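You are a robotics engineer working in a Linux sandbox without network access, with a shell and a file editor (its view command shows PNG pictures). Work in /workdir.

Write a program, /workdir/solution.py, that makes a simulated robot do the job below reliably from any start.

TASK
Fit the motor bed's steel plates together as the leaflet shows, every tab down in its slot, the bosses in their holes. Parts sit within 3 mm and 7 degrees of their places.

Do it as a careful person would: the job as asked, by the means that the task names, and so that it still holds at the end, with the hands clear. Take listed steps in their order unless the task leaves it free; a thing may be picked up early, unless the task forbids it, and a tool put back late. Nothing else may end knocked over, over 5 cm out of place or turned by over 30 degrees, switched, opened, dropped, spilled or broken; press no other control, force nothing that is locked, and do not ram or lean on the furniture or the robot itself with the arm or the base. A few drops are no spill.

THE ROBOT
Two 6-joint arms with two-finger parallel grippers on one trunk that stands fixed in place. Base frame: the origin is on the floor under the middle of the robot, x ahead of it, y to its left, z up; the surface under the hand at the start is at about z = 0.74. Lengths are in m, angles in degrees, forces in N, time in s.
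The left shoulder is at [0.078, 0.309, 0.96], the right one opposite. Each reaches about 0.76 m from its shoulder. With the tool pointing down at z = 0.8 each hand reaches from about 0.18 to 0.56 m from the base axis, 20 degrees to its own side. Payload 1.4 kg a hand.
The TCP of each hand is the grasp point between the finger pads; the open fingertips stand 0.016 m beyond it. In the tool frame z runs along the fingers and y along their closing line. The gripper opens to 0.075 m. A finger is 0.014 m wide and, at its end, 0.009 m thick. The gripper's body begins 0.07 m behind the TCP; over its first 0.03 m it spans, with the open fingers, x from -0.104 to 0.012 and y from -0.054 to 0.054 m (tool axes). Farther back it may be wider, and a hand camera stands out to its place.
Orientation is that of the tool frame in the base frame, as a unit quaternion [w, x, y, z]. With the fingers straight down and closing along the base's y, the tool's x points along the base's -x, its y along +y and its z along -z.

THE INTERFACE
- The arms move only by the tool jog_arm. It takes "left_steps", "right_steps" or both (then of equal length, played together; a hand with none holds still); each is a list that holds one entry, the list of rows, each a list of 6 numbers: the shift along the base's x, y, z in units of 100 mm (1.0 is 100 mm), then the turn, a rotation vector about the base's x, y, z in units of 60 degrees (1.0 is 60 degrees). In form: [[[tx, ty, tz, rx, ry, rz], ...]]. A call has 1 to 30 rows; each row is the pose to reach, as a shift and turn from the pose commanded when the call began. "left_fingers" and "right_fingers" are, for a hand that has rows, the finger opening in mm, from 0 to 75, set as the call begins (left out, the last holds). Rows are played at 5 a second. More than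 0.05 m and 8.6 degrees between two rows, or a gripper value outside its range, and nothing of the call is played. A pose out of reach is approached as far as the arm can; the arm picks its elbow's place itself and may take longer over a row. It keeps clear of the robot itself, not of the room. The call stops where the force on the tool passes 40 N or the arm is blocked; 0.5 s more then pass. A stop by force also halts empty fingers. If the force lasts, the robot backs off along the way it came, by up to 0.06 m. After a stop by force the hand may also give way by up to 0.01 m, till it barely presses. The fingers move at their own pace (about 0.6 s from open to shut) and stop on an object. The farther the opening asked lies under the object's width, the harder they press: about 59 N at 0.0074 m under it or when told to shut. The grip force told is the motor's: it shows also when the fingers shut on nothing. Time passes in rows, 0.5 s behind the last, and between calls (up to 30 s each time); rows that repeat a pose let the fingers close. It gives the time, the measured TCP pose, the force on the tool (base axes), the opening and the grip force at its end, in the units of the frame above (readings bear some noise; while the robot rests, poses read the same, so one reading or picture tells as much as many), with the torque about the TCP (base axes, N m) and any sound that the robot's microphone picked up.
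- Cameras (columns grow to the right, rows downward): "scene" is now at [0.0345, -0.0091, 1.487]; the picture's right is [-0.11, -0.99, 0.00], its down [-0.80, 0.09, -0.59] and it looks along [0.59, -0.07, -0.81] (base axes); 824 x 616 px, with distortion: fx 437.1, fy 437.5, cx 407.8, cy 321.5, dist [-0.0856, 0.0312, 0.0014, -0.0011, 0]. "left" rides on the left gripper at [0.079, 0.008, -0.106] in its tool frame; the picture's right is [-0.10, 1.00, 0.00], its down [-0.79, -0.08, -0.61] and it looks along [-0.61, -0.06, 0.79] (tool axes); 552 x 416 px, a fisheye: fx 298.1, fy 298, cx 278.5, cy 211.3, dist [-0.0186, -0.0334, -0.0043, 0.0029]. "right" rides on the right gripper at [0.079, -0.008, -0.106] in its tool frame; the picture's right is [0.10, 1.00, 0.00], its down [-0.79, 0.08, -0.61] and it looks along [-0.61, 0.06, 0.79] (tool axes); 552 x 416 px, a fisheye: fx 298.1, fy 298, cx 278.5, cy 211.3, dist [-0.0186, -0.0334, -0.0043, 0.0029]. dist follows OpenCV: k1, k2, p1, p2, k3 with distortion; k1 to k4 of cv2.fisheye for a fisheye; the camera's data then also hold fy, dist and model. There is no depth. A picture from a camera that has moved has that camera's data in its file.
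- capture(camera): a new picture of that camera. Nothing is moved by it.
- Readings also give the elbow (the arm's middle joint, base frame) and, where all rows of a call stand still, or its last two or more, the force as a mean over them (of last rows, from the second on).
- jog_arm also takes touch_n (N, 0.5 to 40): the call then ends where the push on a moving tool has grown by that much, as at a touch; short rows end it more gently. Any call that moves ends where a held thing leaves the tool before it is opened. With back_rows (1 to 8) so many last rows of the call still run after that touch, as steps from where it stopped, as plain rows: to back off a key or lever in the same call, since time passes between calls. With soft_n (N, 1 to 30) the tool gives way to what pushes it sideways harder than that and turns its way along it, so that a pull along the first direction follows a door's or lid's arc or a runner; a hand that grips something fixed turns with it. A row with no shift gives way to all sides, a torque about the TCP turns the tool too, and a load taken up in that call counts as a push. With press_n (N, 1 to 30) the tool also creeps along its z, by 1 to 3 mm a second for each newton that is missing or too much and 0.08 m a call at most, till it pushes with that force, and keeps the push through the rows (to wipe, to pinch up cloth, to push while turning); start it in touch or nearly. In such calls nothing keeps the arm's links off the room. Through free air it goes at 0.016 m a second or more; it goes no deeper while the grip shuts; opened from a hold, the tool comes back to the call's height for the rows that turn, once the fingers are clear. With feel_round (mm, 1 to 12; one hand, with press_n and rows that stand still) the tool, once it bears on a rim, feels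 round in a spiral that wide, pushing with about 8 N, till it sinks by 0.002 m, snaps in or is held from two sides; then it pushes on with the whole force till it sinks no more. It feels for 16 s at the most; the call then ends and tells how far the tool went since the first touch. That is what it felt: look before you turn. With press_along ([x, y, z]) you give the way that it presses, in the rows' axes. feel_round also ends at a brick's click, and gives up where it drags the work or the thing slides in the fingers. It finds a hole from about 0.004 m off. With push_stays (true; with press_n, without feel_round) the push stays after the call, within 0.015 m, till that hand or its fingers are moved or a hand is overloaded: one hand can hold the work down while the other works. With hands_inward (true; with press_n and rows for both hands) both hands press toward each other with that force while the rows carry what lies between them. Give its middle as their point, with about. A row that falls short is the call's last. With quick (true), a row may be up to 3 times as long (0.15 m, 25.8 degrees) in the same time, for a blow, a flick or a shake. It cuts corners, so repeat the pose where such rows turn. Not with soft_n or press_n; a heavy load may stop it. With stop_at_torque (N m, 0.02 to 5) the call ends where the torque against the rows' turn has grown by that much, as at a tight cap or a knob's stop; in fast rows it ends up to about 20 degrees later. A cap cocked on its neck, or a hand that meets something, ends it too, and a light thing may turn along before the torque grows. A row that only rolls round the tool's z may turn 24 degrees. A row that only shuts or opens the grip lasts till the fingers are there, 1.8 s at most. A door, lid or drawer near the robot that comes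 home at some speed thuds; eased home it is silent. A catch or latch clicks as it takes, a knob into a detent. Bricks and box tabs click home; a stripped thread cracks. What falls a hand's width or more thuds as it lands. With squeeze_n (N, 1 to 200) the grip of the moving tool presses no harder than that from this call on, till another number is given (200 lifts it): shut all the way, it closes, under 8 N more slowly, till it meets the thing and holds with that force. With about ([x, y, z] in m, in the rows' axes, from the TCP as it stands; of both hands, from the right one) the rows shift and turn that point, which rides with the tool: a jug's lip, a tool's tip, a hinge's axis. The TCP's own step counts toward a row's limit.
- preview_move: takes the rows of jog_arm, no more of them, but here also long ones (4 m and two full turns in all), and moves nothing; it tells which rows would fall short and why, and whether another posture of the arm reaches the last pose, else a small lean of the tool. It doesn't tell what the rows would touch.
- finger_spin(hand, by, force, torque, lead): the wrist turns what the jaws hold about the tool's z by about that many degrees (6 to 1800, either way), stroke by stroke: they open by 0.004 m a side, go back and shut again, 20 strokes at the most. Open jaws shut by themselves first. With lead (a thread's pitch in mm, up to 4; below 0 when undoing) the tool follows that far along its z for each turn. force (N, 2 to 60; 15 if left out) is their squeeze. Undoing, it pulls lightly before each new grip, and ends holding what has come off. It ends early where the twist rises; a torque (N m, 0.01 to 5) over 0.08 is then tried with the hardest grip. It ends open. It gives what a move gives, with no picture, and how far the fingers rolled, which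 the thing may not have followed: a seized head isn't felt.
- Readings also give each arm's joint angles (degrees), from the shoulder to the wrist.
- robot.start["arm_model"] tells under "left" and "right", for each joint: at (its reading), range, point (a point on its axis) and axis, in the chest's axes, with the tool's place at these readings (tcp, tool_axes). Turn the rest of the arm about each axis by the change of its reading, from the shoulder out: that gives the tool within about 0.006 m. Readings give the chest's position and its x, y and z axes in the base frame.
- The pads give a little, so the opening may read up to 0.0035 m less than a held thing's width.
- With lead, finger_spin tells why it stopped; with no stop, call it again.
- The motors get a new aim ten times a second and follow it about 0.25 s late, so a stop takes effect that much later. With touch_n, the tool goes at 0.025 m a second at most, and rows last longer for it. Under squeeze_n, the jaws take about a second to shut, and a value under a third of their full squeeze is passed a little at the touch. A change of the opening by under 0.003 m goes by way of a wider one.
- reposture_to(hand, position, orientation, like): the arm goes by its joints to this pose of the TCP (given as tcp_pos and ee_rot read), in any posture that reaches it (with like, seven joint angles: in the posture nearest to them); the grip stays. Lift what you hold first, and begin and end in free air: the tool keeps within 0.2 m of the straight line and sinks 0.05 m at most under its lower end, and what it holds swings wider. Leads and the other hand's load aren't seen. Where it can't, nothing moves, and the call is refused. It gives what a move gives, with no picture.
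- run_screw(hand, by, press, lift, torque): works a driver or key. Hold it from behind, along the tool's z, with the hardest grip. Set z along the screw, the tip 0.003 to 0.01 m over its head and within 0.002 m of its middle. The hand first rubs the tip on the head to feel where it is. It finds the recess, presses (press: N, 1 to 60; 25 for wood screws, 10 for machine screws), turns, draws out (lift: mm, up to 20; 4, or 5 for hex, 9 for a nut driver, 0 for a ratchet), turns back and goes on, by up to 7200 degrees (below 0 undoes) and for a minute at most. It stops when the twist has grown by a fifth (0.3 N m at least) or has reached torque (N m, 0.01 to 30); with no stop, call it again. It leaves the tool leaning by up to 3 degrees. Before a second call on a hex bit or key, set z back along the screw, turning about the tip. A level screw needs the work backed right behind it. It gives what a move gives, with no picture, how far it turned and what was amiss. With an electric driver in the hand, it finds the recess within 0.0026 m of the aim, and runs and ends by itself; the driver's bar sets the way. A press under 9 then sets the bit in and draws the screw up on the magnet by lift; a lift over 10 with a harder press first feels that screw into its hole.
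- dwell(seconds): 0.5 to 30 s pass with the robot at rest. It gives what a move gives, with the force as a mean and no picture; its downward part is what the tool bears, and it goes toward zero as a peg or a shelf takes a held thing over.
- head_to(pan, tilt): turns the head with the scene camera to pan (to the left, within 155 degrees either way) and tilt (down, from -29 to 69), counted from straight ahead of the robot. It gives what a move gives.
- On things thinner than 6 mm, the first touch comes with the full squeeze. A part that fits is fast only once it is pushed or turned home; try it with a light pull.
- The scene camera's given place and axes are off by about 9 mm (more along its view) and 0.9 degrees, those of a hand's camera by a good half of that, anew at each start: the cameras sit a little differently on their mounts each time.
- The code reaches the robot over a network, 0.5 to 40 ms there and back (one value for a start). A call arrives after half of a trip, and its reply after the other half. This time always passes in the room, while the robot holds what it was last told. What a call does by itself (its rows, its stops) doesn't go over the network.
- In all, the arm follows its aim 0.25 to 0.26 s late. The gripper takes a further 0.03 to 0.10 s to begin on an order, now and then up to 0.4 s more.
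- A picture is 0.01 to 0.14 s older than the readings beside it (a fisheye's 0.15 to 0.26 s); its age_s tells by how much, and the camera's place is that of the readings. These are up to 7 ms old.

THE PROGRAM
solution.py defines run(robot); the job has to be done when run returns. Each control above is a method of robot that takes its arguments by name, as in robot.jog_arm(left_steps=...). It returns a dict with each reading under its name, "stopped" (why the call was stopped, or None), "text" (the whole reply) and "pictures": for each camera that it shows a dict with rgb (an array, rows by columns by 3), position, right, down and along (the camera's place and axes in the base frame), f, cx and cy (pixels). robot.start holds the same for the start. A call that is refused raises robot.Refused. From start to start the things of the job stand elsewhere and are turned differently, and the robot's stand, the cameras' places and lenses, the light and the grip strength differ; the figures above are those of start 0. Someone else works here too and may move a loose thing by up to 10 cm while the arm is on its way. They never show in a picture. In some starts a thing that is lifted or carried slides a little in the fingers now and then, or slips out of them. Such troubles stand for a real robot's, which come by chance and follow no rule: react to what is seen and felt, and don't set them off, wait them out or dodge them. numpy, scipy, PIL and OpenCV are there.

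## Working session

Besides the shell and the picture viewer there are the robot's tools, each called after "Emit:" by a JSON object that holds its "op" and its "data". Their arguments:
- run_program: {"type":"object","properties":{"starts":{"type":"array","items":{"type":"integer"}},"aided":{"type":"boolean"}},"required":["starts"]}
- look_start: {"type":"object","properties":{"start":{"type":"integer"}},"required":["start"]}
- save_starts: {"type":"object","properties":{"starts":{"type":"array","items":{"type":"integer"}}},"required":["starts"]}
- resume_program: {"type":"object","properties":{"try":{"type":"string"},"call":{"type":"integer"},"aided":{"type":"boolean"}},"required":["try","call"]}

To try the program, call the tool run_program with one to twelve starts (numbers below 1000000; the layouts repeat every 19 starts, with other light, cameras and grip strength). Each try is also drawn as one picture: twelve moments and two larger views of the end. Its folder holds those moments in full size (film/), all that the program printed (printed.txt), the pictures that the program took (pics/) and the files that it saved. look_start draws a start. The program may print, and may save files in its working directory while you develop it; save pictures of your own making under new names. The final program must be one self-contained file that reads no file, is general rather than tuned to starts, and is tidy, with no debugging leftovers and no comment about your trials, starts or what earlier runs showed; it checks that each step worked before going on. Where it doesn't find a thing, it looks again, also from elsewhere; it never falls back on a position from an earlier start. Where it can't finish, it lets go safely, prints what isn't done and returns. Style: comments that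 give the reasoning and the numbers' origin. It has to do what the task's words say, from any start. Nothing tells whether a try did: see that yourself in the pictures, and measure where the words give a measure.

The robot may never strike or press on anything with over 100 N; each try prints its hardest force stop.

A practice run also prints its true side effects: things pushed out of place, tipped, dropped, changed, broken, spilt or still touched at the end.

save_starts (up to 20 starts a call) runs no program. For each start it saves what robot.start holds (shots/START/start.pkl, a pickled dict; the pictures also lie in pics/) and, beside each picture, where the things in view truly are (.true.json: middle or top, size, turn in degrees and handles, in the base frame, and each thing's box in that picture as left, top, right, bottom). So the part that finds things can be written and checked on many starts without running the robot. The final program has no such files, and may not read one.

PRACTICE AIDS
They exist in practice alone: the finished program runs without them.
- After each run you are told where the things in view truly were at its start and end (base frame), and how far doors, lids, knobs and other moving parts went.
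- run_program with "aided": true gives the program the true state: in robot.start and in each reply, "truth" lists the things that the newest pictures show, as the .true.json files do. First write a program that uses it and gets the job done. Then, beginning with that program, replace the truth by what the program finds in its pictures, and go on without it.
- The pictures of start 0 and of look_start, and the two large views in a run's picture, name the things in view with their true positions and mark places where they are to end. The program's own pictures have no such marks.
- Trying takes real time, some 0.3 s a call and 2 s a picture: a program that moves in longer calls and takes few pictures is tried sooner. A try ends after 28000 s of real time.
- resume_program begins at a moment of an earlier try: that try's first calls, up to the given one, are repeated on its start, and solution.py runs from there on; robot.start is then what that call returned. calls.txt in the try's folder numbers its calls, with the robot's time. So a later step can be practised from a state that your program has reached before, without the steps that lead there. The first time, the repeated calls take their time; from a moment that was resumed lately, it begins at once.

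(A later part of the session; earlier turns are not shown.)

```bash
cd /workdir && cat src/f_bench.py src/g_survey.py
```

```text
# --------------------------------------------------------------------------------------
# The bench: what is known to be where, and looking and moving about on it.
# --------------------------------------------------------------------------------------

TALLEST = TABLE + 0.085           # the plates in their stands, and the finished work, are a little lower than this


def note(*words):
    print(*words, flush=True)


def other(hand):
    return HANDS[hand == "left"]


def viewpoint(hand, target, yaw, pitch, distance, roll=0.0, aside=0.0):
    """The tool's pose from which the target shows 17 degrees above the picture's middle, clear of the fingers."""
    camera = pose(axes=tool_axes(yaw, pitch, roll)) @ MOUNT[hand]
    sight = camera[:3, :3] @ rotation(EY * aside * DEG) @ rotation(EX * 17 * DEG) @ EZ
    return pose(target - sight * distance, camera[:3, :3]) @ inverse(MOUNT[hand])


class Bench:
    """The sole plate, where the first scene picture puts it, is the measure of all places."""

    def __init__(self, robot):
        self.link = Link(robot)
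        self.arms = {hand: Arm(self.link, hand) for hand in HANDS}
        self.sole = None
        self.fitted = []          # parts that are in their places
        self.loose = []           # parts that are not
        self.missing = []         # parts that have to be looked for
        self.fixtures = []        # the leaflet, the stands, the rest and the block
        self.floor = TALLEST      # while it is not known what stands where, the arms stay above this
        self.wall = 0.72
        self.scene_error = np.eye(4)

    @property
    def things(self):
        return ([self.sole] if self.sole else []) + self.fitted + self.loose + self.fixtures

    @property
    def region(self):
        """Two corners of the part of the bench that the arms work on. It ends about 5 cm in front of the sole plate."""
        return np.array([(self.edge - 0.04, -0.66), (self.wall, 0.66)])

    @property
    def edge(self):
        """Nothing is brought nearer to the bench's front edge than the sole plate lies."""
        return self.sole.probes[:, 0].min()

    def holder(self, thing):
        return next((arm for arm in self.arms.values() if arm.held is thing), None)

    def obstacles(self, arm):
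        """All that this arm and its load must keep clear of."""
        things = [thing for thing in self.things if thing is not arm.held]
        return Obstacles(things, self.wall, self.floor, self.arms[other(arm.hand)].things())

    # ---- moving ----

    def clearance(self, arm, angles, obstacles, opening=None):
        things = arm.things(angles, opening)
        del things[4]             # the upper arm is always near the deck that it stands on, and near nothing else
        if arm.held:
            things.append(Thing(arm.held.shape, things[2].pose @ arm.grip))
        return min(obstacles.clearance(things), own_gap(arm.hand, angles))

    def route(self, arm, goal, opening=None, rooms=(20 * MM, 8 * MM)):
        """Postures to go through, by the joints, to reach the goal with as much room as can be had."""
        obstacles, start = self.obstacles(arm), arm.goal
        ends = [(arm.tool_at(end)[:3, 3], self.clearance(arm, end, obstacles, opening) - 2 * MM) for end in (start, goal)]

        def clear(angles, room):  # an end may be tight; the room has to grow with the distance from it
            at = arm.tool_at(angles)[:3, 3]
            need = min(room, *(gap + 0.12 * np.linalg.norm(at - end) for end, gap in ends))
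            return self.clearance(arm, angles, obstacles, opening) >= need

        def lifted(angles, up, back):
            angles = arm.angles_for(shift(z=up) @ arm.tool_at(angles) @ shift(z=-back))
            return np.clip(angles, LOWEST + np.array([3, 3, 14, 3, 3, 3]) * DEG, HIGHEST - 3 * DEG)
        detours = [[]]
        for by in ((0.04, 0), (0.1, 0), (0.05, 0.08)):
            first, last = lifted(start, *by), lifted(goal, *by)
            detours += [[first], [last], [first, last], [first, lifted((first + last) / 2, 0.05, 0), last]]
        detours.append([first, self.parking(arm), last])
        for room, vias in itertools.product(rooms, detours):
            stops = [start, *vias, goal]
            if all(clear(angles, room) for a, b in zip(stops, stops[1:]) for angles in arm.between(a, b, 20 * MM, 6)):
                return stops[1:]
        return None

    def travel(self, arm, goal, fingers=None):
        if not arm.aim_known:
            arm.renew_aim()
        stops = self.route(arm, goal, fingers)
        if stops is None:
            raise Trouble(f"no clear way for the {arm.hand} arm")
        step = 30 * MM if arm.held else 40 * MM
        path = [angles for a, b in zip([arm.goal] + stops, stops) for angles in arm.between(a, b, step, 6.5, ease=True)]
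        arm.drift = np.zeros(6)
        # The last rows stand still, as a hand's picture is a quarter of a second old when it comes.
        arm.follow(path + [goal] * 2, fingers=fingers)
        arm.learn_lag(0.2)

    def parking(self, arm):
        side = 1 if arm.hand == "left" else -1
        return backward(arm.hand, pose((0.22, side * 0.55, 0.96), tool_axes(side * 30, -10)))

    def park(self, *arms):
        """Put these arms aside. An empty hand that is in the way of one of them goes first."""
        for arm in arms:
            if np.abs(arm.goal - self.parking(arm)).max() > DEG:
                second = self.arms[other(arm.hand)]
                if not second.held and not self.route(arm, self.parking(arm)):
                    self.travel(second, self.parking(second))
                self.travel(arm, self.parking(arm))

    # ---- looking ----

    def register(self, view, spread):
        """Correct the camera's pose by the sole plate and what is fitted on it; the fit, if they show well enough."""
        anchors, frame = [self.sole] + self.fitted, pose(view.eye)
        edges = Edges(view, anchors, self.things)
        if len(edges) < 100:
            return None
        middle = edges.points.mean(0)
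        doubt = np.linalg.norm(spread[:3]) + np.linalg.norm(spread[3:]) * np.linalg.norm(middle - view.eye)
        result = fit([view], anchors, frame, spread, self.things) if doubt < 6 * MM else None
        if result is None or result.support < 0.5:
            wide = np.clip(1.5 * doubt, 10 * MM, 56 * MM)
            turns = [0] + both_ways(3, 6) if doubt > 12 * MM else [0]
            depths = [0] + both_ways(0.012) if doubt > 12 * MM else [0]
            motions = [about(middle, turn(EZ, a)) @ pose(unit(middle - view.eye) * d) for a in turns for d in depths]
            starts = scan([edges], motions, grid(2 * MM, wide, wide) @ view.pose[:3, :2].T, 2.0)
            result = best_fit([view], anchors, frame, np.maximum(spread, spreads(2, 0.4)), self.things, starts,
                              reach=(6, 4, 2.5, 1.5, 1, 1))
        if result.support < 0.4 or result.count < 80:
            return None
        view.pose = inverse(result.motion) @ view.pose
        return result

    def look(self, camera):
        """A new picture, with the camera's pose as well as it can be known."""
        picture = self.link.picture(camera)
        view = View(picture)
        view.picture = picture
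        view.blockers = [thing for hand in HANDS if hand != camera for thing in self.arms[hand].things()]
        if camera == "scene":
            view.pose = view.told @ self.scene_error
            view.anchored = self.sole is not None and self.register(view, spreads(1, 0.15)) is not None
            return view
        arm = self.arms[camera]
        calibration = arm.calibration
        state = (arm.angles, arm.side, arm.load)
        view.pose, slopes = calibration.camera(*state)
        blank_own_hand(view, calibration.mount, arm.opening)
        arm.newest_view = view
        spread = 1.5 * np.sqrt(np.diag(slopes @ calibration.covariance @ slopes.T) + calibration.SCATTER ** 2)
        if arm.held:
            arm.held.pose = view.pose @ inverse(calibration.mount) @ arm.grip
        result = self.register(view, spread)
        view.anchored = result is not None
        if view.anchored and np.all(np.diag(result.covariance) < spreads(1.0, 0.25) ** 2):
            calibration.learn(state, view.pose, result.covariance)
        tool = view.pose @ inverse(calibration.mount)
        arm.drift = difference(tool, calibration.tool(*state)[0])
        if arm.held:
            arm.held.pose = tool @ arm.grip
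        return view

    def look_at(self, arm, target, yaw, pitch, roll=0.0):
        """A picture of the target from about this side, as near as is safe; none if the arm cannot get there."""
        obstacles = self.obstacles(arm)
        options = itertools.product((0.26, 0.3, 0.34, 0.38), (0, -10, -20, -30))
        for distance, more in sorted(options, key=lambda option: option[0] - 0.005 * option[1]):
            goal = arm.angles_for(viewpoint(arm.hand, target, yaw, pitch + more, distance, roll))
            if leeway(goal) > 4 and self.clearance(arm, goal, obstacles, WIDE) >= Obstacles.FAR and self.route(arm, goal, WIDE):
                try:
                    self.travel(arm, goal, fingers=WIDE)
                except Trouble as trouble:
                    note(trouble)
                    break
                return [self.look(arm.hand)]
        return []

    def find_sole(self):
        for pan, tilt in ((0, 58), (12, 50), (-12, 64)):
            self.link.call("head_to", pan=pan, tilt=tilt)
            view = self.look("scene")
            level = shift(z=TABLE + 8 * MM)
            turns = [turn(EZ, a) @ level for a in range(-90, 90, 3)]
            fits = []
            edge_map = EdgeMap([view], ((0.16, -0.45), (0.8, 0.45)))
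            for _, place in edge_map.find(*top_edges([Thing(SOLE, np.eye(4))], 200), turns):
                sole = Thing(SOLE, place)
                # The camera is off by about 9 mm and 0.9 degrees; seen from the plate, that is a tilt and a lift.
                result = fit([view], [sole], place, spreads((5, 5, 12), (0.9, 0.9, 3)), reach=(5, 4, 2.5, 1.5, 1, 1))
                fits.append((result.evidence, result.support, result.motion @ place))
            _, support, seen = max(fits, key=lambda entry: entry[0])
            if support > 0.4:
                spot = view.on_level(view.project(seen[:3, 3]), level[2, 3])
                self.sole = Thing(SOLE, pose(spot) @ turn(EZ, heading(seen[:3, 0])))
                view.pose = self.sole.pose @ inverse(seen) @ view.pose
                self.scene_error = inverse(view.told) @ view.pose
                return view
        raise Trouble("the sole plate is not to be seen")

    def calibrate(self, arm):
        """Look at the sole plate from postures like those of the work. The pictures also serve the survey."""
        side = 1 if arm.hand == "right" else -1
        middle, views, first = self.sole.pose[:3, 3], [], self.link.robot.start["pictures"][arm.hand]
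        arm.calibration.mount = find_mount(arm.hand, [first], arm.opening)
        # Shift of the aim from the plate's middle (ahead, outward), then yaw, pitch and roll in degrees.
        for number, (ahead, outward, yaw, pitch, roll) in enumerate((
                (0, 0, 35, -10, 0), (-0.03, 0, 100, -5, 10), (0.08, -0.05, 60, -40, -10), (0.18, 0, 25, -35, 0),
                (0.25, 0.05, 20, -5, 0), (0.2, 0.22, 10, -15, 0), (0, 0.06, -15, -5, -12), (0, 0.2, 0, -15, 10), (0, 0.26, 70, -25, 0))):
            views += self.look_at(arm, middle + [ahead, -side * outward, 0], side * yaw, pitch, side * roll)
            if number == 3:       # against several backgrounds the fingers show best
                arm.calibration.mount = find_mount(arm.hand, [first] + [view.picture for view in views], arm.opening)
                arm.calibration.solve()
        self.park(arm)
        return views


# --------------------------------------------------------------------------------------
# Finding the parts.
# --------------------------------------------------------------------------------------

def standing(shape, x, y):
    """A plate in the groove at y of a stand, its lowest point on the 8 mm board."""
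    return Thing(shape, shift(x * MM, y * MM, 8 * MM - shape.box[0, 2]))


STANDS = {SHORT_STAND: [standing(END_RIB, 0, y) for y in both_ways(78)] + [standing(MIDDLE_RIB, 0, y) for y in both_ways(26)],
          LONG_STAND: [standing(LONG_RIB, 0, y) for y in (0, -55)] + [standing(EYE, x, 55) for x in both_ways(50)]}
FLAT = spreads((6, 6, 0), (0, 0, 3))
CONVINCING = 0.55                 # true fits find 0.6 to 0.9 of their edges, false ones about 0.3


def placed(things, place):
    return [Thing(thing.shape, place @ thing.pose) for thing in things]


def clearest(views, point, count):
    """The views that show this point largest."""
    seeing = [view for view in views if (point - view.eye) @ view.pose[:3, 2] > 0 and view.shows(view.project(point))]
    return sorted(seeing, key=lambda view: np.linalg.norm(point - view.eye) / view.focal[0])[:count]


def refit(views, thing, others, spread, frame, motions=None, offsets=None):
    """Fit a thing near where it is believed to be, and move it there. Motions and offsets widen the search."""
    gap, hits = 2 if thing.shape in (BOSS, EYE) else 3, [(0, np.eye(4))]
    if offsets is not None:
        hits += scan([Edges(view, [thing], others, gap) for view in views], motions or [np.eye(4)], offsets, 1.5, apart=3 * MM)
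    result = best_fit(views, [thing], frame, spread, others, hits, reach=(6, 4, 2.5, 1.5, 1, 1), gap=gap)
    thing.pose = result.motion @ thing.pose
    return result


def find_fixture(edge_map, things, yaws, known):
    """The pose at which these things, which stand level on the bench, match best, and the fit there."""
    poses = [shift(z=TABLE) @ turn(EZ, yaw) for yaw in yaws]
    fits = []
    for _, place in edge_map.find(*top_edges(things, 110), poses):
        result = fit(clearest(edge_map.views, place[:3, 3], 5), placed(things, place), place, FLAT, known,
                     reach=(6, 4, 4, 2.5, 1.5, 1), gap=5)
        fits.append((result.motion @ place, result))
    return max(fits, key=lambda entry: entry[1].support * min(entry[1].count, 300))


def find_leaflet(view, sole):
    """It stands somewhere behind the work and leans back by 30 degrees."""
    foot = pose(sole.pose[:3, 3] + [0.37, 0, -8 * MM])
    leaflet = Thing(LEAFLET, foot @ turn(EY, -60))
    turns = [about(foot[:3, 3], turn(EZ, yaw)) for yaw in range(-16, 17, 2)]
    starts = scan([Edges(view, [leaflet])], turns, grid(4 * MM, 0.12, 0.2, 0), 2.0)
    leaflet.pose = best_fit([view], [leaflet], foot, spreads((100, 100, 2), (0, 2, 10)), (), starts).motion @ leaflet.pose
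    return leaflet


def resting(shape, roll, pitch, base, yaws):
    """Poses over the origin with the shape tilted so (degrees), and its lowest point `base` mm above the bench."""
    tilt = turn(EY, pitch) @ turn(EX, roll)
    return [shift(z=TABLE + base * MM - apply(tilt, shape.points)[:, 2].min()) @ turn(EZ, yaw) @ tilt for yaw in yaws]


def lined_up(view, thing, others):
    """The view, shifted by the few millimetres that its camera may be off, so that it shows a small thing where it is."""
    result = fit([view], [thing], pose(thing.middle, view.pose[:3, :3]), spreads((2, 2, 0), 0), others, reach=(3.5, 2, 1), gap=2)
    view = copy.copy(view)
    view.pose = inverse(result.motion) @ view.pose
    return view


def settle(views, thing, others):
    """Fit a roughly placed part; how well it then matches (0 if it sinks into another thing or floats)."""
    def fit_to(views, reach):
        result = fit(views, [thing], pose(thing.middle, None if thing.shape is BOSS else thing.pose[:3, :3]), spread, others,
                     reach=reach, gap=gap)
        thing.pose = result.motion @ thing.pose
        return result
    spread, gap = {RAIL: (spreads(5, (10, 4, 3)), 4), BOSS: (spreads(3, (2, 2, 8)), 2)}.get(thing.shape, (spreads(5, (8, 6, 4)), 3))
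    views = clearest(views, thing.middle, 5)
    result = fit_to(views, (5, 3.5, 2.5, 1.5, 1))
    if thing.shape is BOSS and len(views) > 1 and result.support > 0.3:
        result = fit_to([lined_up(view, thing, others) for view in views], (2.5, 1.5, 1))
    if result.count < 40 or thing.overlaps(others) or abs(Obstacles(others).clearance([thing])) > 3 * MM:
        return 0.0
    if thing.shape is BOSS:
        return result.support
    # A seam in the bench would do for the long edges, so the short ones have to match as well.
    long = np.abs(np.vstack([edges.tangents for edges in result.sets]) @ thing.pose[:3, 0]) > 0.8
    return min(result.each[group].sum() / (group.sum() + 4) for group in (long, ~long))


def distinct(found):
    """Of (match, thing) pairs, the best that leave each other room."""
    kept = []
    for match, thing in sorted(found, key=lambda entry: -entry[0]):
        if match > 0 and not thing.overlaps([t for _, t in kept]):
            kept.append((match, thing))
    return kept


# How a rail or a plate may come to lie, the likeliest first: roll, pitch and the height of its lowest point. The sole
# plate is 8 mm high, the block and the rest about 13, the stands 26 and the ribs in their places 64.
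RAIL_LIES = [(0, 0, 8), (0, 0, 0), (0, 0, 13), (25, 0, 1), (0, 8, 0), (0, 0, 66), (0, 0, 26), (0, 16, 2), (0, 24, 4), (0, 32, 4),
             (50, 0, 2), (90, 0, 2)]
PLATE_LIES = ([(90, 0, base) for base in (0, 8, 26, 64)] + [(0, 0, 8)]
              + [(roll, 0, base) for roll in (70, 110, 50, 130, 30, 15, 155, 180) for base in (4, 20)]
              + [(roll, pitch, 3) for pitch in (12, 24, 38) for roll in (90, 65, 115, 0)])


def find_flat_part(views, shape, known, region):
    """The likeliest rail or plate that is not among the known things, and how well it matches."""
    edge_map, best = EdgeMap(views, region, known), (0.0, None)
    for lie in RAIL_LIES if shape is RAIL else PLATE_LIES:
        poses = resting(shape, *lie, range(0, 360, 4 if shape is RAIL else 6))
        edges = top_edges([Thing(shape, poses[0])], 70)
        # A row of holes also matches one hole further on, and a long edge of anything matches all along itself.
        for _, motion in edge_map.find(*edges, [place @ inverse(poses[0]) for place in poses], [15 * MM] * 2 + [0.07] * 6):
            thing = Thing(shape, motion @ poses[0])
            best = max(best, (settle(views, thing, known), thing), key=lambda entry: entry[0])
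            if best[0] > 0.62:
                return best
    return best


def surfaces(spot, things):
    """Heights over the bench of what a small thing near this spot may rest on."""
    columns = spot + grid(8 * MM, 8 * MM, 8 * MM)
    levels = np.arange(0.5, 80) * MM
    points = np.c_[np.repeat(columns, len(levels), 0), np.tile(TABLE + levels, len(columns))]
    inside = np.any([thing.shape.distance(apply(inverse(thing.pose), points)) < 0 for thing in things], 0)
    tops = (inside.reshape(len(columns), -1) * (levels + 0.5 * MM)).max(1)
    heights, votes = np.unique(np.round(tops / (4 * MM)) * 4 * MM, return_counts=True)
    return heights[np.argsort(-votes)[:2]]


def boss_at(views, spot, known, reach=13 * MM, tries=3):
    """The likeliest boss near a spot, and how well it matches.

    It rests on its spigot, on its side, on the rims of both (which stand 4.8 mm out and 6.5 mm apart) or on its head.
    """
    views, offsets = clearest(views, np.r_[spot, TABLE + 12 * MM], 4), grid(1.5 * MM, reach, reach, 0)
    near = [thing for thing in known if np.linalg.norm(thing.middle[:2] - spot) < thing.shape.radius + 0.12]
    best = (0.0, None)
    for tilt, yaws in ((0, [0]), (90, range(0, 360, 20)), (np.arctan2(6.5, 4.8) / DEG, range(0, 360, 20)), (180, [0])):
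        hits = []
        for height in surfaces(spot, known):
            for place in resting(BOSS, 0, tilt, height / MM, yaws):
                boss = Thing(BOSS, shift(*spot) @ place)
                sets = [Edges(view, [boss], near, 2) for view in views]
                hits += [(score, motion @ boss.pose) for score, motion in scan(sets, [np.eye(4)], offsets, 1.0, 2, 3 * MM)]
        for _, place in sorted(hits, key=lambda hit: -hit[0])[:tries]:
            boss = Thing(BOSS, place)
            # A boss on its head looks much like one on its spigot, and is far less likely.
            best = max(best, (settle(views, boss, known) - 0.06 * (tilt == 180), boss), key=lambda entry: entry[0])
        if best[0] > 0.7:
            break
    return best


def find_bosses(views, known, count, region):
    found = []
    for spot in EdgeMap(views, region, known).spots(count + 9):
        sure = [thing for match, thing in found if match > 0.62]
        if len(sure) < count and all(np.linalg.norm(thing.middle[:2] - spot) > 25 * MM for thing in sure):
            found = distinct(found + [boss_at(views, spot, known)])
    # The glare on a lying boss draws the first fits aside, so the doubtful ones get many more.
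    if sum(match > 0.62 for match, _ in found) < count:
        found += [boss_at(views, thing.middle[:2], known, 9 * MM, 12) for match, thing in found[:count + 1] if match <= 0.62]
    return distinct(found)


def find_parts(views, shape, known, count, region):
    """Up to so many parts of one shape, as (match, thing) pairs."""
    if shape is BOSS:
        return find_bosses(views, known, count, region)[:count]
    found = []
    for _ in range(count):
        found = distinct(found + [find_flat_part(views, shape, known + [thing for _, thing in found], region)])
    return found


def survey(bench):
    """Find everything on the bench, and learn on the way where the hands truly go."""
    bench.park(*bench.arms.values())
    views = [bench.find_sole()]
    for arm in bench.arms.values():
        views += bench.calibrate(arm)
    leaflet = find_leaflet(views[0], bench.sole)
    bench.wall = leaflet.pose[0, 3] + 0.04
    known = [bench.sole, leaflet]
    for shape, turns in ((SHORT_STAND, 180), (LONG_STAND, 360), (REST, 180), (BLOCK, 180)):
        things = [Thing(shape, np.eye(4))] + STANDS.get(shape, [])
        place, result = find_fixture(EdgeMap(views, bench.region, known), things, range(0, turns, 3), known)
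        known += placed(things, place)
        trace(shape.name, place[:3, 3], result.support)  #DEV
    for thing in known:
        if thing.shape in PLATES:     # they lean in their grooves
            result = refit(clearest(views, thing.middle, 5), thing, known, spreads((4, 1, 0.3), (5, 0.2, 0.7)), thing.pose)
            trace(thing.shape.name, result.six * UNITS, result.support)  #DEV
    for shape, count in ((RAIL, 2), (BOSS, 4)):
        found = find_parts(views, shape, known, count, bench.region)
        trace(*[(t.shape.name, t.middle.round(3), round(m, 2)) for m, t in found])  #DEV
        found += [(0, Thing(shape, bench.sole.pose)) for _ in range(count - len(found))]
        known += [thing for match, thing in found if match >= CONVINCING]
        bench.missing += [thing for match, thing in found if match < CONVINCING]
    bench.loose = [thing for thing in known if thing.shape in PARTS]
    bench.fixtures += [thing for thing in known[1:] if thing.shape not in PARTS]
    bench.floor = TABLE
```

```bash
cd /workdir && cat src/gg_search.py src/h_plan.py
```

```text
# --------------------------------------------------------------------------------------
# Looking again, when a part has slipped or something has been moved.
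# --------------------------------------------------------------------------------------

def level_frame(thing):
    return pose(thing.middle) @ turn(EZ, heading(thing.pose[:3, 0]))


def lying(thing):
    return thing.shape is BOSS and abs(thing.pose[2, 2]) < 0.7


def find_near(bench, views, thing, search, turns=(0,)):
    """Fit a part within `search` of where it is believed to be; the fit, and the part stays put if it is poor."""
    before, frame = thing.pose, level_frame(thing)
    spread = spreads((4, 4, 0.8), (1, 1, 8 * lying(thing)) if thing.shape is BOSS else (4, 0.7, 3))
    offsets = grid(max(1.2 * MM, search / 14), search, search, 0)
    if bench.holder(thing):       # in the other hand it rests on nothing
        spread, offsets = spreads(4, 2), offsets @ views[0].pose[:3, :3].T
    elif len(turns) > 1:
        spread = np.maximum(spread, spreads((search / MM, search / MM, 0), (0, 0, max(turns))))
    result = refit(views, thing, bench.things, spread, frame, [about(thing.middle, turn(EZ, a)) for a in turns], offsets)
    trace('near', thing.shape.name, result.six * UNITS, result.support, result.count)  #DEV
    result.good = result.support > 0.42 and result.count >= 25
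    if not result.good:
        thing.pose = before
    return result


def look_around(bench, spots):
    """Pictures of the spots from two sides with each free hand, and one from the head."""
    views = []
    bench.park(*bench.arms.values())
    try:
        bench.floor = TALLEST
        for arm in bench.arms.values():
            for spot in spots if arm.held is None else ():
                way = spot - SHOULDER[arm.hand][:2]
                for swing in (-35, 35) if np.linalg.norm(way) < 0.8 else ():
                    steep = np.interp(np.linalg.norm(way), (0.35, 0.65), (-5, -35))
                    views += bench.look_at(arm, np.r_[spot, TABLE], heading(way) + swing, steep)
            bench.park(arm)
    finally:
        bench.floor = TABLE
    return views + [bench.look("scene")]


def around_spot(bench, spot, reach):
    return np.clip([spot - reach, spot + reach], *bench.region)


def review(bench, views):
    """Go over all that these views should show. What has moved is followed, or noted as missing."""
    for base in [bench.sole] + [thing for thing in bench.fixtures if thing.shape is not LEAFLET]:
        group = [base] + (bench.fitted if base is bench.sole else
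                          [thing for thing in bench.loose if base.shape in STANDS and base.nearest(thing.probes, 4 * MM) < 3 * MM])
        frame, others = pose([*base.pose[:2, 3], TABLE]), [thing for thing in bench.things if thing not in group]
        result = fit(clearest(views, base.middle, 4), group, frame, FLAT, others, gap=5)
        motion = result.motion
        if result.count >= 80 and result.support < 0.42:
            edge_map = EdgeMap(views, around_spot(bench, frame[:2, 3], 0.3), others)
            place, result = find_fixture(edge_map, placed(group, inverse(frame)), range(-45, 46, 3), others)
            motion = place @ inverse(frame)
        if base in bench.missing and result.support >= 0.42:
            bench.missing.remove(base)
        trace('review', base.shape.name, to_six(inverse(frame) @ motion @ frame) * UNITS, result.support, result.count)  #DEV
        for thing in group if result.count >= 80 and result.support >= 0.42 else ():
            thing.pose = motion @ thing.pose
            thing.home = None if thing.home is None else motion @ thing.home
    for thing in [thing for thing in bench.loose + bench.fitted if not bench.holder(thing)]:
        near = [view for view in clearest(views, thing.middle, 3) if np.linalg.norm(thing.middle - view.eye) < 0.42]
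        if sum(len(Edges(view, [thing], bench.things)) for view in near) >= 90:
            before = thing.pose
            if not find_near(bench, near, thing, 4 * MM).good:
                lose(bench, thing)
            elif thing in bench.fitted:
                thing.pose = before


def lose(bench, thing):
    trace('LOSE', thing.shape.name, thing.middle)  #DEV
    for things in (bench.loose, bench.fitted, bench.missing):
        if thing in things:
            things.remove(thing)
    thing.home = None
    bench.missing.append(thing)


def find_missing(bench, views, regions, enough=CONVINCING):
    """First where each missing part would most likely have fallen, then anywhere in the regions."""
    def known(thing, place):
        thing.pose = place
        bench.missing.remove(thing)
        bench.loose.append(thing)
        trace('FOUND', thing.shape.name, thing.middle, thing.pose[2, :3])  #DEV
        show('found', clearest(views, thing.middle, 2), [thing], bench.things)  #DEV
    for thing in list(bench.missing):
        for guess in thing.likely + free_grooves(bench, thing):
            trial = Thing(thing.shape, guess)
            result = find_near(bench, clearest(views, trial.middle, 3), trial, 14 * MM)
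            if result.good and result.support > CONVINCING and not trial.overlaps(bench.things):
                known(thing, trial.pose)
                break
    for region, shape in itertools.product(regions, PARTS):
        wanted = [thing for thing in bench.missing if thing.shape is shape]
        for thing, (match, found) in zip(wanted, find_parts(views, shape, bench.things, len(wanted), region) if wanted else ()):
            trace('candidate', shape.name, found.middle, found.pose[2, :3], match)  #DEV
            if match > enough:
                known(thing, found.pose)
            elif match > 0.4:     # worth a closer look
                thing.pose = found.pose


def search(bench):
    """Look for the missing parts: from where the hands are, then closely, then all over the bench.

    In the end a fair match will do, since the hand looks again from close by before it grips.
    """
    near = [arm for arm in bench.arms.values() if np.linalg.norm(arm.tool[:3, 3] - bench.missing[0].middle) < 0.2]
    find_missing(bench, [bench.look(arm.hand) for arm in near], [])
    everywhere = [bench.sole.pose[:2, 3] + [x, y] for y in both_ways(0.13, 0.42) for x in (-0.04, 0.2)]
    views = []
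    for wide, enough in ((False, CONVINCING), (True, CONVINCING), (False, 0.46)):
        if bench.missing:
            spot = bench.missing[0].middle[:2]
            views += look_around(bench, everywhere if wide else [spot])
            review(bench, views)
            find_missing(bench, views, [bench.region if wide else around_spot(bench, spot, 0.26)], enough)
    if bench.missing:
        raise Trouble(f"a {bench.missing[0].shape.name} is nowhere to be seen")


# --------------------------------------------------------------------------------------
# Choosing a hand and a grip that serve both where a part lies and where it is to go.
# --------------------------------------------------------------------------------------

ABOVE = 55 * MM                   # picks and places begin and end this far above
HALF_TURNS = [np.eye(4), turn(EZ, 180)]
# How high above its place a part first meets what it goes into.
ENTRY = {LONG_RIB: 7.4 * MM, MIDDLE_RIB: 56 * MM, END_RIB: 56 * MM, EYE: 7.4 * MM, RAIL: 6.5 * MM, BOSS: 6.5 * MM}


def places(sole):
    """The leaflet's steps 2 to 7: each part's shape and its pose, from the slots in the sole plate."""
    def at(shape, x, y, z=0.0, yaw=0.0):
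        return Thing(shape, sole.pose @ shift(x * MM, y * MM, z * MM) @ turn(EZ, yaw))
    far = np.sign(sole.pose[0, 0])    # the far ones come first, so that the arms need not reach over the near ones
    return ([at(LONG_RIB, x * far, 0, yaw=90) for x in (28, -28)]
            + [at(MIDDLE_RIB, 0, y * far) for y in both_ways(25)]
            + [at(END_RIB, 0, y * far) for y in both_ways(75)]
            + [at(EYE, 0, y * far) for y in both_ways(125)]
            + [at(RAIL, x * far, 0, 59.5, 90) for x in (46, -46)]
            + [at(BOSS, x * far, y, 71) for x in (46, -46) for y in both_ways(50)])


def open_places(bench):
    return [place for place in places(bench.sole)
            if not any(thing.shape is place.shape and np.linalg.norm(thing.middle - place.middle) < 8 * MM for thing in bench.fitted)]


class Grip:
    """The tool's pose in a part's frame, the part's width between the pads, and how little such a grip is liked."""

    def __init__(self, tool, width, cost=0.0):
        self.tool, self.width, self.cost = tool, width, cost


def tips_at(x, z, pitch):
    """The tool's pose with the middle of the pads' ends over x and their lowest corner at z (mm)."""
    axes = tool_axes(0, pitch)
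    corners = np.array([(-7, 0, 16), (7, 0, 16)]) @ axes.T
    return pose((np.array([x, 0, z - corners[:, 2].min()]) - [1, 1, 0] * (axes @ [0, 0, 10])) * MM, axes)


def pads_at(x, z, pitch, beyond=6):
    """The tool's pose with the fingertips reaching `beyond` the point (x, z), all in mm."""
    return pose(np.array([x, 0, z]) * MM, tool_axes(0, pitch)) @ shift(z=(beyond - 16) * MM)


def edge_grips(shape):
    """Across a plate that has fallen flat, from either face: over an eye's width, or over a rib's height."""
    if shape is EYE:
        spans = [(shift(z=z * MM) @ turn(EZ, 90) @ turn(EY, 90), 48, abs(z - 20) / 4) for z in (20, 14, 26)]
    else:
        spans = [(shift(x * MM, 0, (low + high) / 2 * MM) @ turn(EX, 90), high - low, (x / 40) ** 2)
                 for half, low, high in {LONG_RIB: ((0, 0, 56), (45, -7.4, 56), (55, -7.4, 56)),
                                         MIDDLE_RIB: ((0, 0, 56), (46, 0, 62.5)),
                                         END_RIB: ((0, 0, 56), (41, 0, 62.5), (52, -7.4, 62.5))}[shape]
                 for x in {half, -half}]
    return [Grip(frame @ flip @ tips_at(0, -2.2, pitch), width * MM, 3 + cost + (pitch / 50) ** 2)
            for frame, width, cost in spans for flip in HALF_TURNS for pitch in (-50, -40, -30, -15, 0, 15)]


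def grips_for(shape):
    """Grips with the pads flat on the part, which leave it free to go into its place."""
    if shape is EYE:
        return [Grip(tips_at(0, 33, pitch), 5 * MM, (pitch / 50) ** 2) for pitch in range(-60, 21, 10)] + edge_grips(EYE)
    if shape in PLATES:           # over its middle, so that its weight does not twist it out of the pads
        return [Grip(tips_at(x, z, pitch), 5 * MM, (x / 20) ** 2 + (pitch / 50) ** 2 + (z - 29) / 8)
                for pitch in range(-60, 21, 10) for z in (29, 37) for x in (0, -6, -12, -16, 8, -50, 50)]
    if shape is RAIL:             # the tips end level with its underside, which is to lie on the ribs
        return [Grip(tips_at(x, -3, pitch), 34 * MM, (x / 12) ** 2 + (pitch / 35) ** 2)
                for pitch in range(-50, 21, 10) for x in [0] + both_ways(10, 20)]
    return [Grip(tips_at(x, z, pitch), 21.6 * MM, (pitch / 45) ** 2 + (z + 5.5) / 3 + abs(x) / 2)
            for pitch in (0, -15, -30, -40, -50, -56, -62, -67, -72, 20, 33, 38) for z in (-5.5, -1)
            for x in ((0, 3 * np.sign(pitch)) if abs(pitch) > 40 else (0,))]


def side_grips(shape):
    """On the faces of a plate that has fallen aslant, from any side of its outline."""
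    grips, pads = [], grid(3 * MM, 6 * MM, 0, 6 * MM) + [0, 0, 10 * MM]
    for pitch, aside, depth in itertools.product(range(-170, 181, 20), (0, -25, 25), (24, 14)):
        axes = tool_axes(0, pitch)
        line = shape.middle + (axes[:, 0] * aside + np.arange(-110, 111)[:, None] * axes[:, 2]) * MM
        tool = pose(line[np.argmax(shape.distance(line) < 0)] + (depth - 16) * MM * axes[:, 2], axes)
        if np.mean(shape.distance(apply(tool, pads)) < 0) > 0.7 and Obstacles([Thing(shape, np.eye(4))], floor=-1).clearance(
                hand_things(tool, WIDE)[2:]) > 5 * MM:
            grips.append(Grip(tool, 5 * MM, 3 + (np.linalg.norm(tool[:3, 3] - shape.middle) / 0.03) ** 2 + (24 - depth) / 8))
    return grips


@functools.lru_cache(maxsize=None)
def makeshift_grips(shape):
    """Grips that are good enough to bring a part to where it can be taken properly."""
    if shape is RAIL:
        return [Grip(tips_at(x, -3, pitch), 34 * MM, (x / 30) ** 2 + (pitch / 35) ** 2)
                for pitch in range(-50, 21, 10) for x in both_ways(35, 50)]
    if shape is BOSS:             # from any side of one that lies or stands on its head, by its ends, and at arm's length
        ends = pose((0, 0, -3.25 * MM), np.array([EZ, EX, EY]))
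        return ([Grip(pads_at(0, z, pitch, beyond), 21.6 * MM, 4 - beyond / 2 + abs(z) / 4)
                 for pitch in both_ways(*range(66, 155, 8)) + [180] for z, beyond in ((0, 6), (0, 2), (4, 2), (-4, 2), (0, 0))]
                + [Grip(ends @ flip @ turn(EX, skew) @ pads_at(0, 0, pitch, beyond), (22.5 + abs(skew) / 6) * MM,
                        6 - beyond / 2 + (pitch / 45) ** 2 + abs(skew) / 6)
                   for flip in HALF_TURNS for pitch in range(-45, 31, 15) for beyond, skew in ((6, 0), (1, 0), (2, 14), (2, -14))]
                + [Grip(pads_at(0, z, pitch, 2.5), 21.6 * MM, 4 + z / 2 + (pitch / 45) ** 2)
                   for pitch in range(-44, -70, -3) for z in (0, 4)])
    return side_grips(shape) + ([] if shape is EYE else edge_grips(shape))


def look_alikes(shape, place):
    """The poses in which a part looks the same, and the pads can still be about level."""
    yaws = (0, 180)
    if shape is BOSS:
        yaws = [yaw + more for yaw in yaws for more in (0, 14, -14)] if lying(Thing(shape, place)) else range(0, 360, 15)
    return place @ np.array([turn(EZ, yaw) for yaw in yaws])


def tidy_pose(thing):
    """Of the poses that look the same, the one that the grips are made for."""
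    if thing.shape is RAIL and thing.pose[2, 2] < 0:
        thing.pose = thing.pose @ turn(EX, 180)
    if thing.shape is BOSS and thing.home is None:        # with its y level
        thing.pose = thing.pose @ turn(EZ, heading(thing.pose[2, :2]))


def upward(tool):
    """The way up on which the pads stay in their planes."""
    return unit(EZ - tool[..., 2, 1:2] * tool[..., :3, 1])


def above(tool, by):
    raised = tool.copy()
    raised[..., :3, 3] += upward(tool) * by
    return raised


def strain(room):
    """The cost of working so many degrees from a joint's limit."""
    return (np.maximum(0, 25 - room) / 12) ** 2 - room / 1000


def best_end(arm, poses, grip, opening, obstacles, rise, limit=np.inf):
    """Of the part's poses, the one at which the arm stays farthest from its limits and from other things, and the cost."""
    tools = poses @ grip.tool
    if tools[:, 2, 2].min() > -0.25:
        return np.inf, None
    tools = np.array([above(tools, z) for z in (3 * MM, rise / 2, rise)])        # the tips may just touch below
    room = np.minimum(leeway(arm.rough_angles(tools[0])), leeway(arm.rough_angles(tools[2])))
    costs = np.where((room > 1) & (tools[0, :, 2, 2] < -0.25), strain(room) + 8 * tools[0, :, 2, 1] ** 2, np.inf)
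    best = None
    for i in np.argsort(costs):
        if not costs[i] < limit - 0.1:
            break
        gap = 10 * MM
        if tools[0, i, 0, 3] < 0.42:      # near the robot; when the hand presses, its command lies some 12 mm lower
            gap = min(gap, *(own_gap(arm.hand, arm.rough_angles(tool)) - 2 * MM
                             for tool in (shift(z=-15 * MM) @ tools[0, i], tools[1, i], tools[2, i])))
        for tool in tools[:, i]:
            gap = obstacles.clearance(hand_things(tool, opening), gap) if gap > 0.5 * MM else gap
        cost = costs[i] + ((10 - gap / MM) / 5) ** 2 + 4 * max(0, 1.5 - gap / MM)
        if gap > 0.5 * MM and cost < limit:
            limit, best = cost, poses[i]
    return (np.inf, None) if best is None else (limit, best)


class Plan:
    """The arm takes the part, posed as `start`, with the fingers `spare` wider than it, and sets it down at `goal`."""

    def __init__(self, cost, arm, grip, thing, start, spare, goal=None):
        self.cost, self.arm, self.grip, self.thing, self.start, self.spare, self.goal = cost, arm, grip, thing, start, spare, goal


def as_held(arm):
    """A plan that begins with the part in the hand."""
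    return Plan(0.0, arm, Grip(inverse(arm.grip), arm.opening), arm.held, None, 0.0)


def cheapest(plans):
    return min((plan for plan in plans if plan), key=lambda plan: plan.cost, default=None)


def around(bench, part, at_its_turn=False):
    """What is in the way of handling this part, now or once the parts that come before it are in their places."""
    earlier = PARTS[:PARTS.index(part.shape)] if at_its_turn else ()
    things = [thing for thing in bench.things if thing is not part and (thing.shape not in earlier or thing in bench.fitted)]
    return Obstacles(things + [place for place in open_places(bench) if place.shape in earlier], bench.wall)


def lift_height(shape):
    return max(ABOVE, ENTRY[shape] + 12 * MM)


def plan_picks(bench, thing, grips, obstacles):
    """The ways to take hold of the part, best first."""
    tidy_pose(thing)
    plans, starts = [], look_alikes(thing.shape, thing.pose)
    beside = [other for other in obstacles.things if not thing.overlaps([other])]     # an overlap is only an error of sight

    @functools.lru_cache(maxsize=None)
    def pinned(*way):             # whether something lies on it, when it is lifted this way
        return any(Thing(thing.shape, pose(np.array(way) * z * MM) @ thing.pose).overlaps(beside) for z in (5, 10, 15, 25))
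    for grip, arm in itertools.product(sorted(grips, key=lambda grip: grip.cost), bench.arms.values()):
        worst = min([plan.cost for plan in plans], default=np.inf) + (3 if len(starts) > 6 else 10)
        for spare, more in ((16 * MM, 0), (8 * MM, 1.5)) if grip.cost < worst else ():
            spare = min(spare, WIDE - grip.width)
            cost, start = best_end(arm, starts, grip, grip.width + spare, obstacles, lift_height(thing.shape), worst - grip.cost)
            if start is not None and not pinned(*np.round(upward(start @ grip.tool), 2)):
                # What has been tried on this part, and did not end well, is tried again only for want of better.
                more += 2 * sum(hand == arm.hand and np.allclose(tool, grip.tool) for hand, tool in thing.tried)
                plans.append(Plan(grip.cost + cost + more, arm, grip, thing, start, spare))
                break
    return sorted(plans, key=lambda plan: plan.cost)


def any_picks(bench, thing, obstacles):
    return plan_picks(bench, thing, grips_for(thing.shape) + makeshift_grips(thing.shape), obstacles)


def hindrances(bench, thing):
    """The fewest rails and bosses without which the part could be taken up with ease."""
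    movable = [part for part in bench.loose if part is not thing and part.shape not in PLATES and part.moves < 9]
    picks = any_picks(bench, thing, Obstacles([other for other in bench.things if other not in movable + [thing]], bench.wall))

    def hit_by(pick):
        tools = [above(pick.start @ pick.grip.tool, z) for z in (3 * MM, ABOVE / 2, ABOVE)]
        movers = [mover for tool in tools for mover in hand_things(tool, pick.grip.width + pick.spare)]
        movers += [Thing(thing.shape, shift(z=z) @ thing.pose) for z in (8 * MM, 16 * MM)]
        return [part for part in movable if Obstacles([part], floor=0).clearance(movers) < 3 * MM]
    return min((hit_by(pick) for pick in picks[:8] if pick.cost < 10), key=len, default=[])


def plan_move(picks, goal, obstacles, rise=ABOVE):
    """The best of the picks for bringing the part to this pose; None if none will do."""
    best = None
    for pick in picks:
        limit = (best.cost if best else np.inf) - pick.cost
        if limit > 0.2:
            opening = min(pick.grip.width + 10 * MM, WIDE)
            cost, end = best_end(pick.arm, look_alikes(pick.thing.shape, goal), pick.grip, opening, obstacles, rise, limit)
            if end is not None:
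                best = Plan(pick.cost + cost, pick.arm, pick.grip, pick.thing, pick.start, pick.spare, end)
    return best


def plan_fitting(bench, part, place, lying_at=None):
    """The best way to take the part, at its turn, from where it lies or would lie straight into its place."""
    obstacles = around(bench, part, True)
    picks = plan_picks(bench, part if lying_at is None else Thing(part.shape, lying_at), grips_for(part.shape), obstacles)
    return plan_move(picks, place.pose, obstacles, ENTRY[part.shape] + 32 * MM)


def open_spots(bench):
    """Spots on the bench with the way to them from the nearer shoulder, the handiest first."""
    spots = grid(0.03, 0.21, 0.57) + [bench.edge + 0.2, 0]
    ways = [spot - SHOULDER[HANDS[int(spot[1] < 0)]][:2] for spot in spots]
    return sorted(((abs(np.linalg.norm(way) - 0.4) + 0.2 * abs(spot[1]), *spot, heading(way)) for spot, way in zip(spots, ways)))


def with_room(bench, thing, poses, room):
    """Those of the poses at which the part has this much room about it."""
    obstacles = Obstacles([other for other in bench.things if other is not thing], bench.wall - 0.05, floor=0)
    for place in poses:
        there = Thing(thing.shape, place)
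        if there.probes[:, 0].min() > bench.edge and obstacles.clearance([there], room) >= room:
            yield place


def free_grooves(bench, thing):
    """The poses in which a plate could stand in one of the stands."""
    grooves = [stand.pose @ standing(thing.shape, *spot.pose[:2, 3] / MM).pose
               for stand in bench.fixtures for spot in STANDS.get(stand.shape, []) if thing.shape in PLATES]
    parts = Obstacles([other for other in bench.things if other.shape in PARTS and other is not thing])
    return [place for place in grooves if parts.clearance([Thing(thing.shape, place)]) > 6 * MM]


def free_spots(bench, thing):
    """For each way that the part may rest, the poses where there is room for it and the fingers, the handiest first."""
    shape = thing.shape
    if shape in PLATES:
        return [free_grooves(bench, thing)]

    def spots(pitch, swings):
        rated = sorted((cost + abs(swing) / 1500, x, y, yaw + swing) for cost, x, y, yaw in open_spots(bench) for swing in swings)
        return with_room(bench, thing, (shift(x, y) @ resting(shape, 0, pitch, 0, [yaw])[0] for _, x, y, yaw in rated), 26 * MM)
    return [spots(0, (0, -30, 30, -60, 60, 90))] if shape is RAIL else [spots(0, [0]), spots(-90, range(-150, 181, 30))]


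def plan_laying(bench, picks, place):
    """The best of the picks for laying the part where it can be taken for its place; failing that, anywhere."""
    thing, fallback = picks[0].thing, None
    obstacles = around(bench, thing)
    for spots in free_spots(bench, thing):
        tries = 0
        for spot in itertools.islice(spots, 40 if thing.shape is BOSS else 100):
            plan = plan_move(picks, spot, obstacles)
            if plan and plan.cost < picks[0].cost + 12:
                onward = plan_fitting(bench, thing, place, plan.goal)
                if onward and onward.cost < 12:
                    return plan
                fallback, tries = fallback or plan, tries + 1
                if tries == (30 if lying(Thing(thing.shape, spot)) else 8):
                    break
    return fallback


def plan_parting(bench, arm):
    """The last resort for a held part: anywhere in the open, just as it hangs in the hand."""
    def lowered(x, y, axes):
        tool = pose((x, y, 0), axes)
        lowest = min(thing.probes[:, 2].min() for thing in hand_things(tool, WIDE) + [Thing(arm.held.shape, tool @ arm.grip)])
        return shift(z=TABLE + 3 * MM - lowest) @ tool @ arm.grip
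    for room in (50 * MM, 20 * MM):
        poses = (lowered(x, y, tool_axes(yaw, pitch)) for _, x, y, yaw in open_spots(bench) for pitch in (0, -25))
        plans = (plan_move([as_held(arm)], place, around(bench, arm.held)) for place in with_room(bench, arm.held, poses, room))
        plan = next(filter(None, plans), None)
        if plan:
            return plan
    return None


@functools.lru_cache(maxsize=None)
def meeting_poses(arm):
    """Poses of the tool over the middle of the bench, leaning to one side and well within the arm's range, and their costs."""
    options = np.array(list(itertools.product((0.33, 0.41), (-0.09, 0, 0.09), (0.88, 0.93), range(-150, 151, 15),
                                              range(-45, 31, 15), both_ways(30, 45, 60))))
    tools = np.array([pose(option[:3], tool_axes(*option[3:])) for option in options])
    room = np.minimum(*(leeway(arm.rough_angles(tools @ shift(z=back))) for back in (0, -ABOVE)))
    good = (room > 10) & (tools[:, 2, 2] < -0.35)
    return tools[good], (strain(room) + 20 * (options[:, 2] - 0.88) + (options[:, 5] / 60) ** 2)[good]


def plan_passing(bench, picks):
    """The best of the picks for holding a plate out to the other hand, and how that hand takes it by its faces."""
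    thing = picks[0].thing
    others = [other for other in bench.things if other is not thing]
    faces = sorted((grip for grip in grips_for(thing.shape) if grip.width < 6 * MM), key=lambda grip: grip.cost)
    for pick in picks[:12]:
        giver, taker, wide = pick.arm, bench.arms[other(pick.arm.hand)], min(pick.grip.width + 12 * MM, WIDE)
        first = Obstacles([], floor=-1, arm=hand_things(pick.grip.tool, wide))
        seconds = [(grip, flip) for grip in faces for flip in HALF_TURNS
                   if first.clearance(hand_things(flip @ grip.tool, 21 * MM), 3 * MM) >= 3 * MM]
        rated, (tools, costs) = [], meeting_poses(giver)
        for grip, flip in seconds[:24]:
            poses = tools @ (inverse(pick.grip.tool) @ flip)
            room = leeway(taker.rough_angles(poses @ grip.tool))
            total = np.where((room > 10) & ((poses @ grip.tool)[:, 2, 2] < -0.5), costs + grip.cost + strain(room), np.inf)
            rated += [(total[i], tools[i], grip, poses[i]) for i in np.argsort(total)[:10] if total[i] < np.inf]
        for cost, tool, grip, place in sorted(rated, key=lambda entry: entry[0])[:60]:
            angles = giver.rough_angles(tool)
            obstacles = Obstacles(others, bench.wall, arm=giver.things(angles, wide))
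            approach = [taker.rough_angles(above(place @ grip.tool, z)) for z in (0, ABOVE / 2, ABOVE)]
            if (Obstacles(others).clearance([Thing(thing.shape, place)]) > 15 * MM
                    and bench.clearance(giver, angles, Obstacles(others), wide) > 15 * MM
                    and all(leeway(at) > 5 and bench.clearance(taker, at, obstacles, 21 * MM) > 2 * MM for at in approach)):
                offer = Plan(pick.cost, giver, pick.grip, thing, pick.start, pick.spare, tool @ inverse(pick.grip.tool))
                return offer, Plan(cost, taker, grip, thing, place, 16 * MM)
    return None
```

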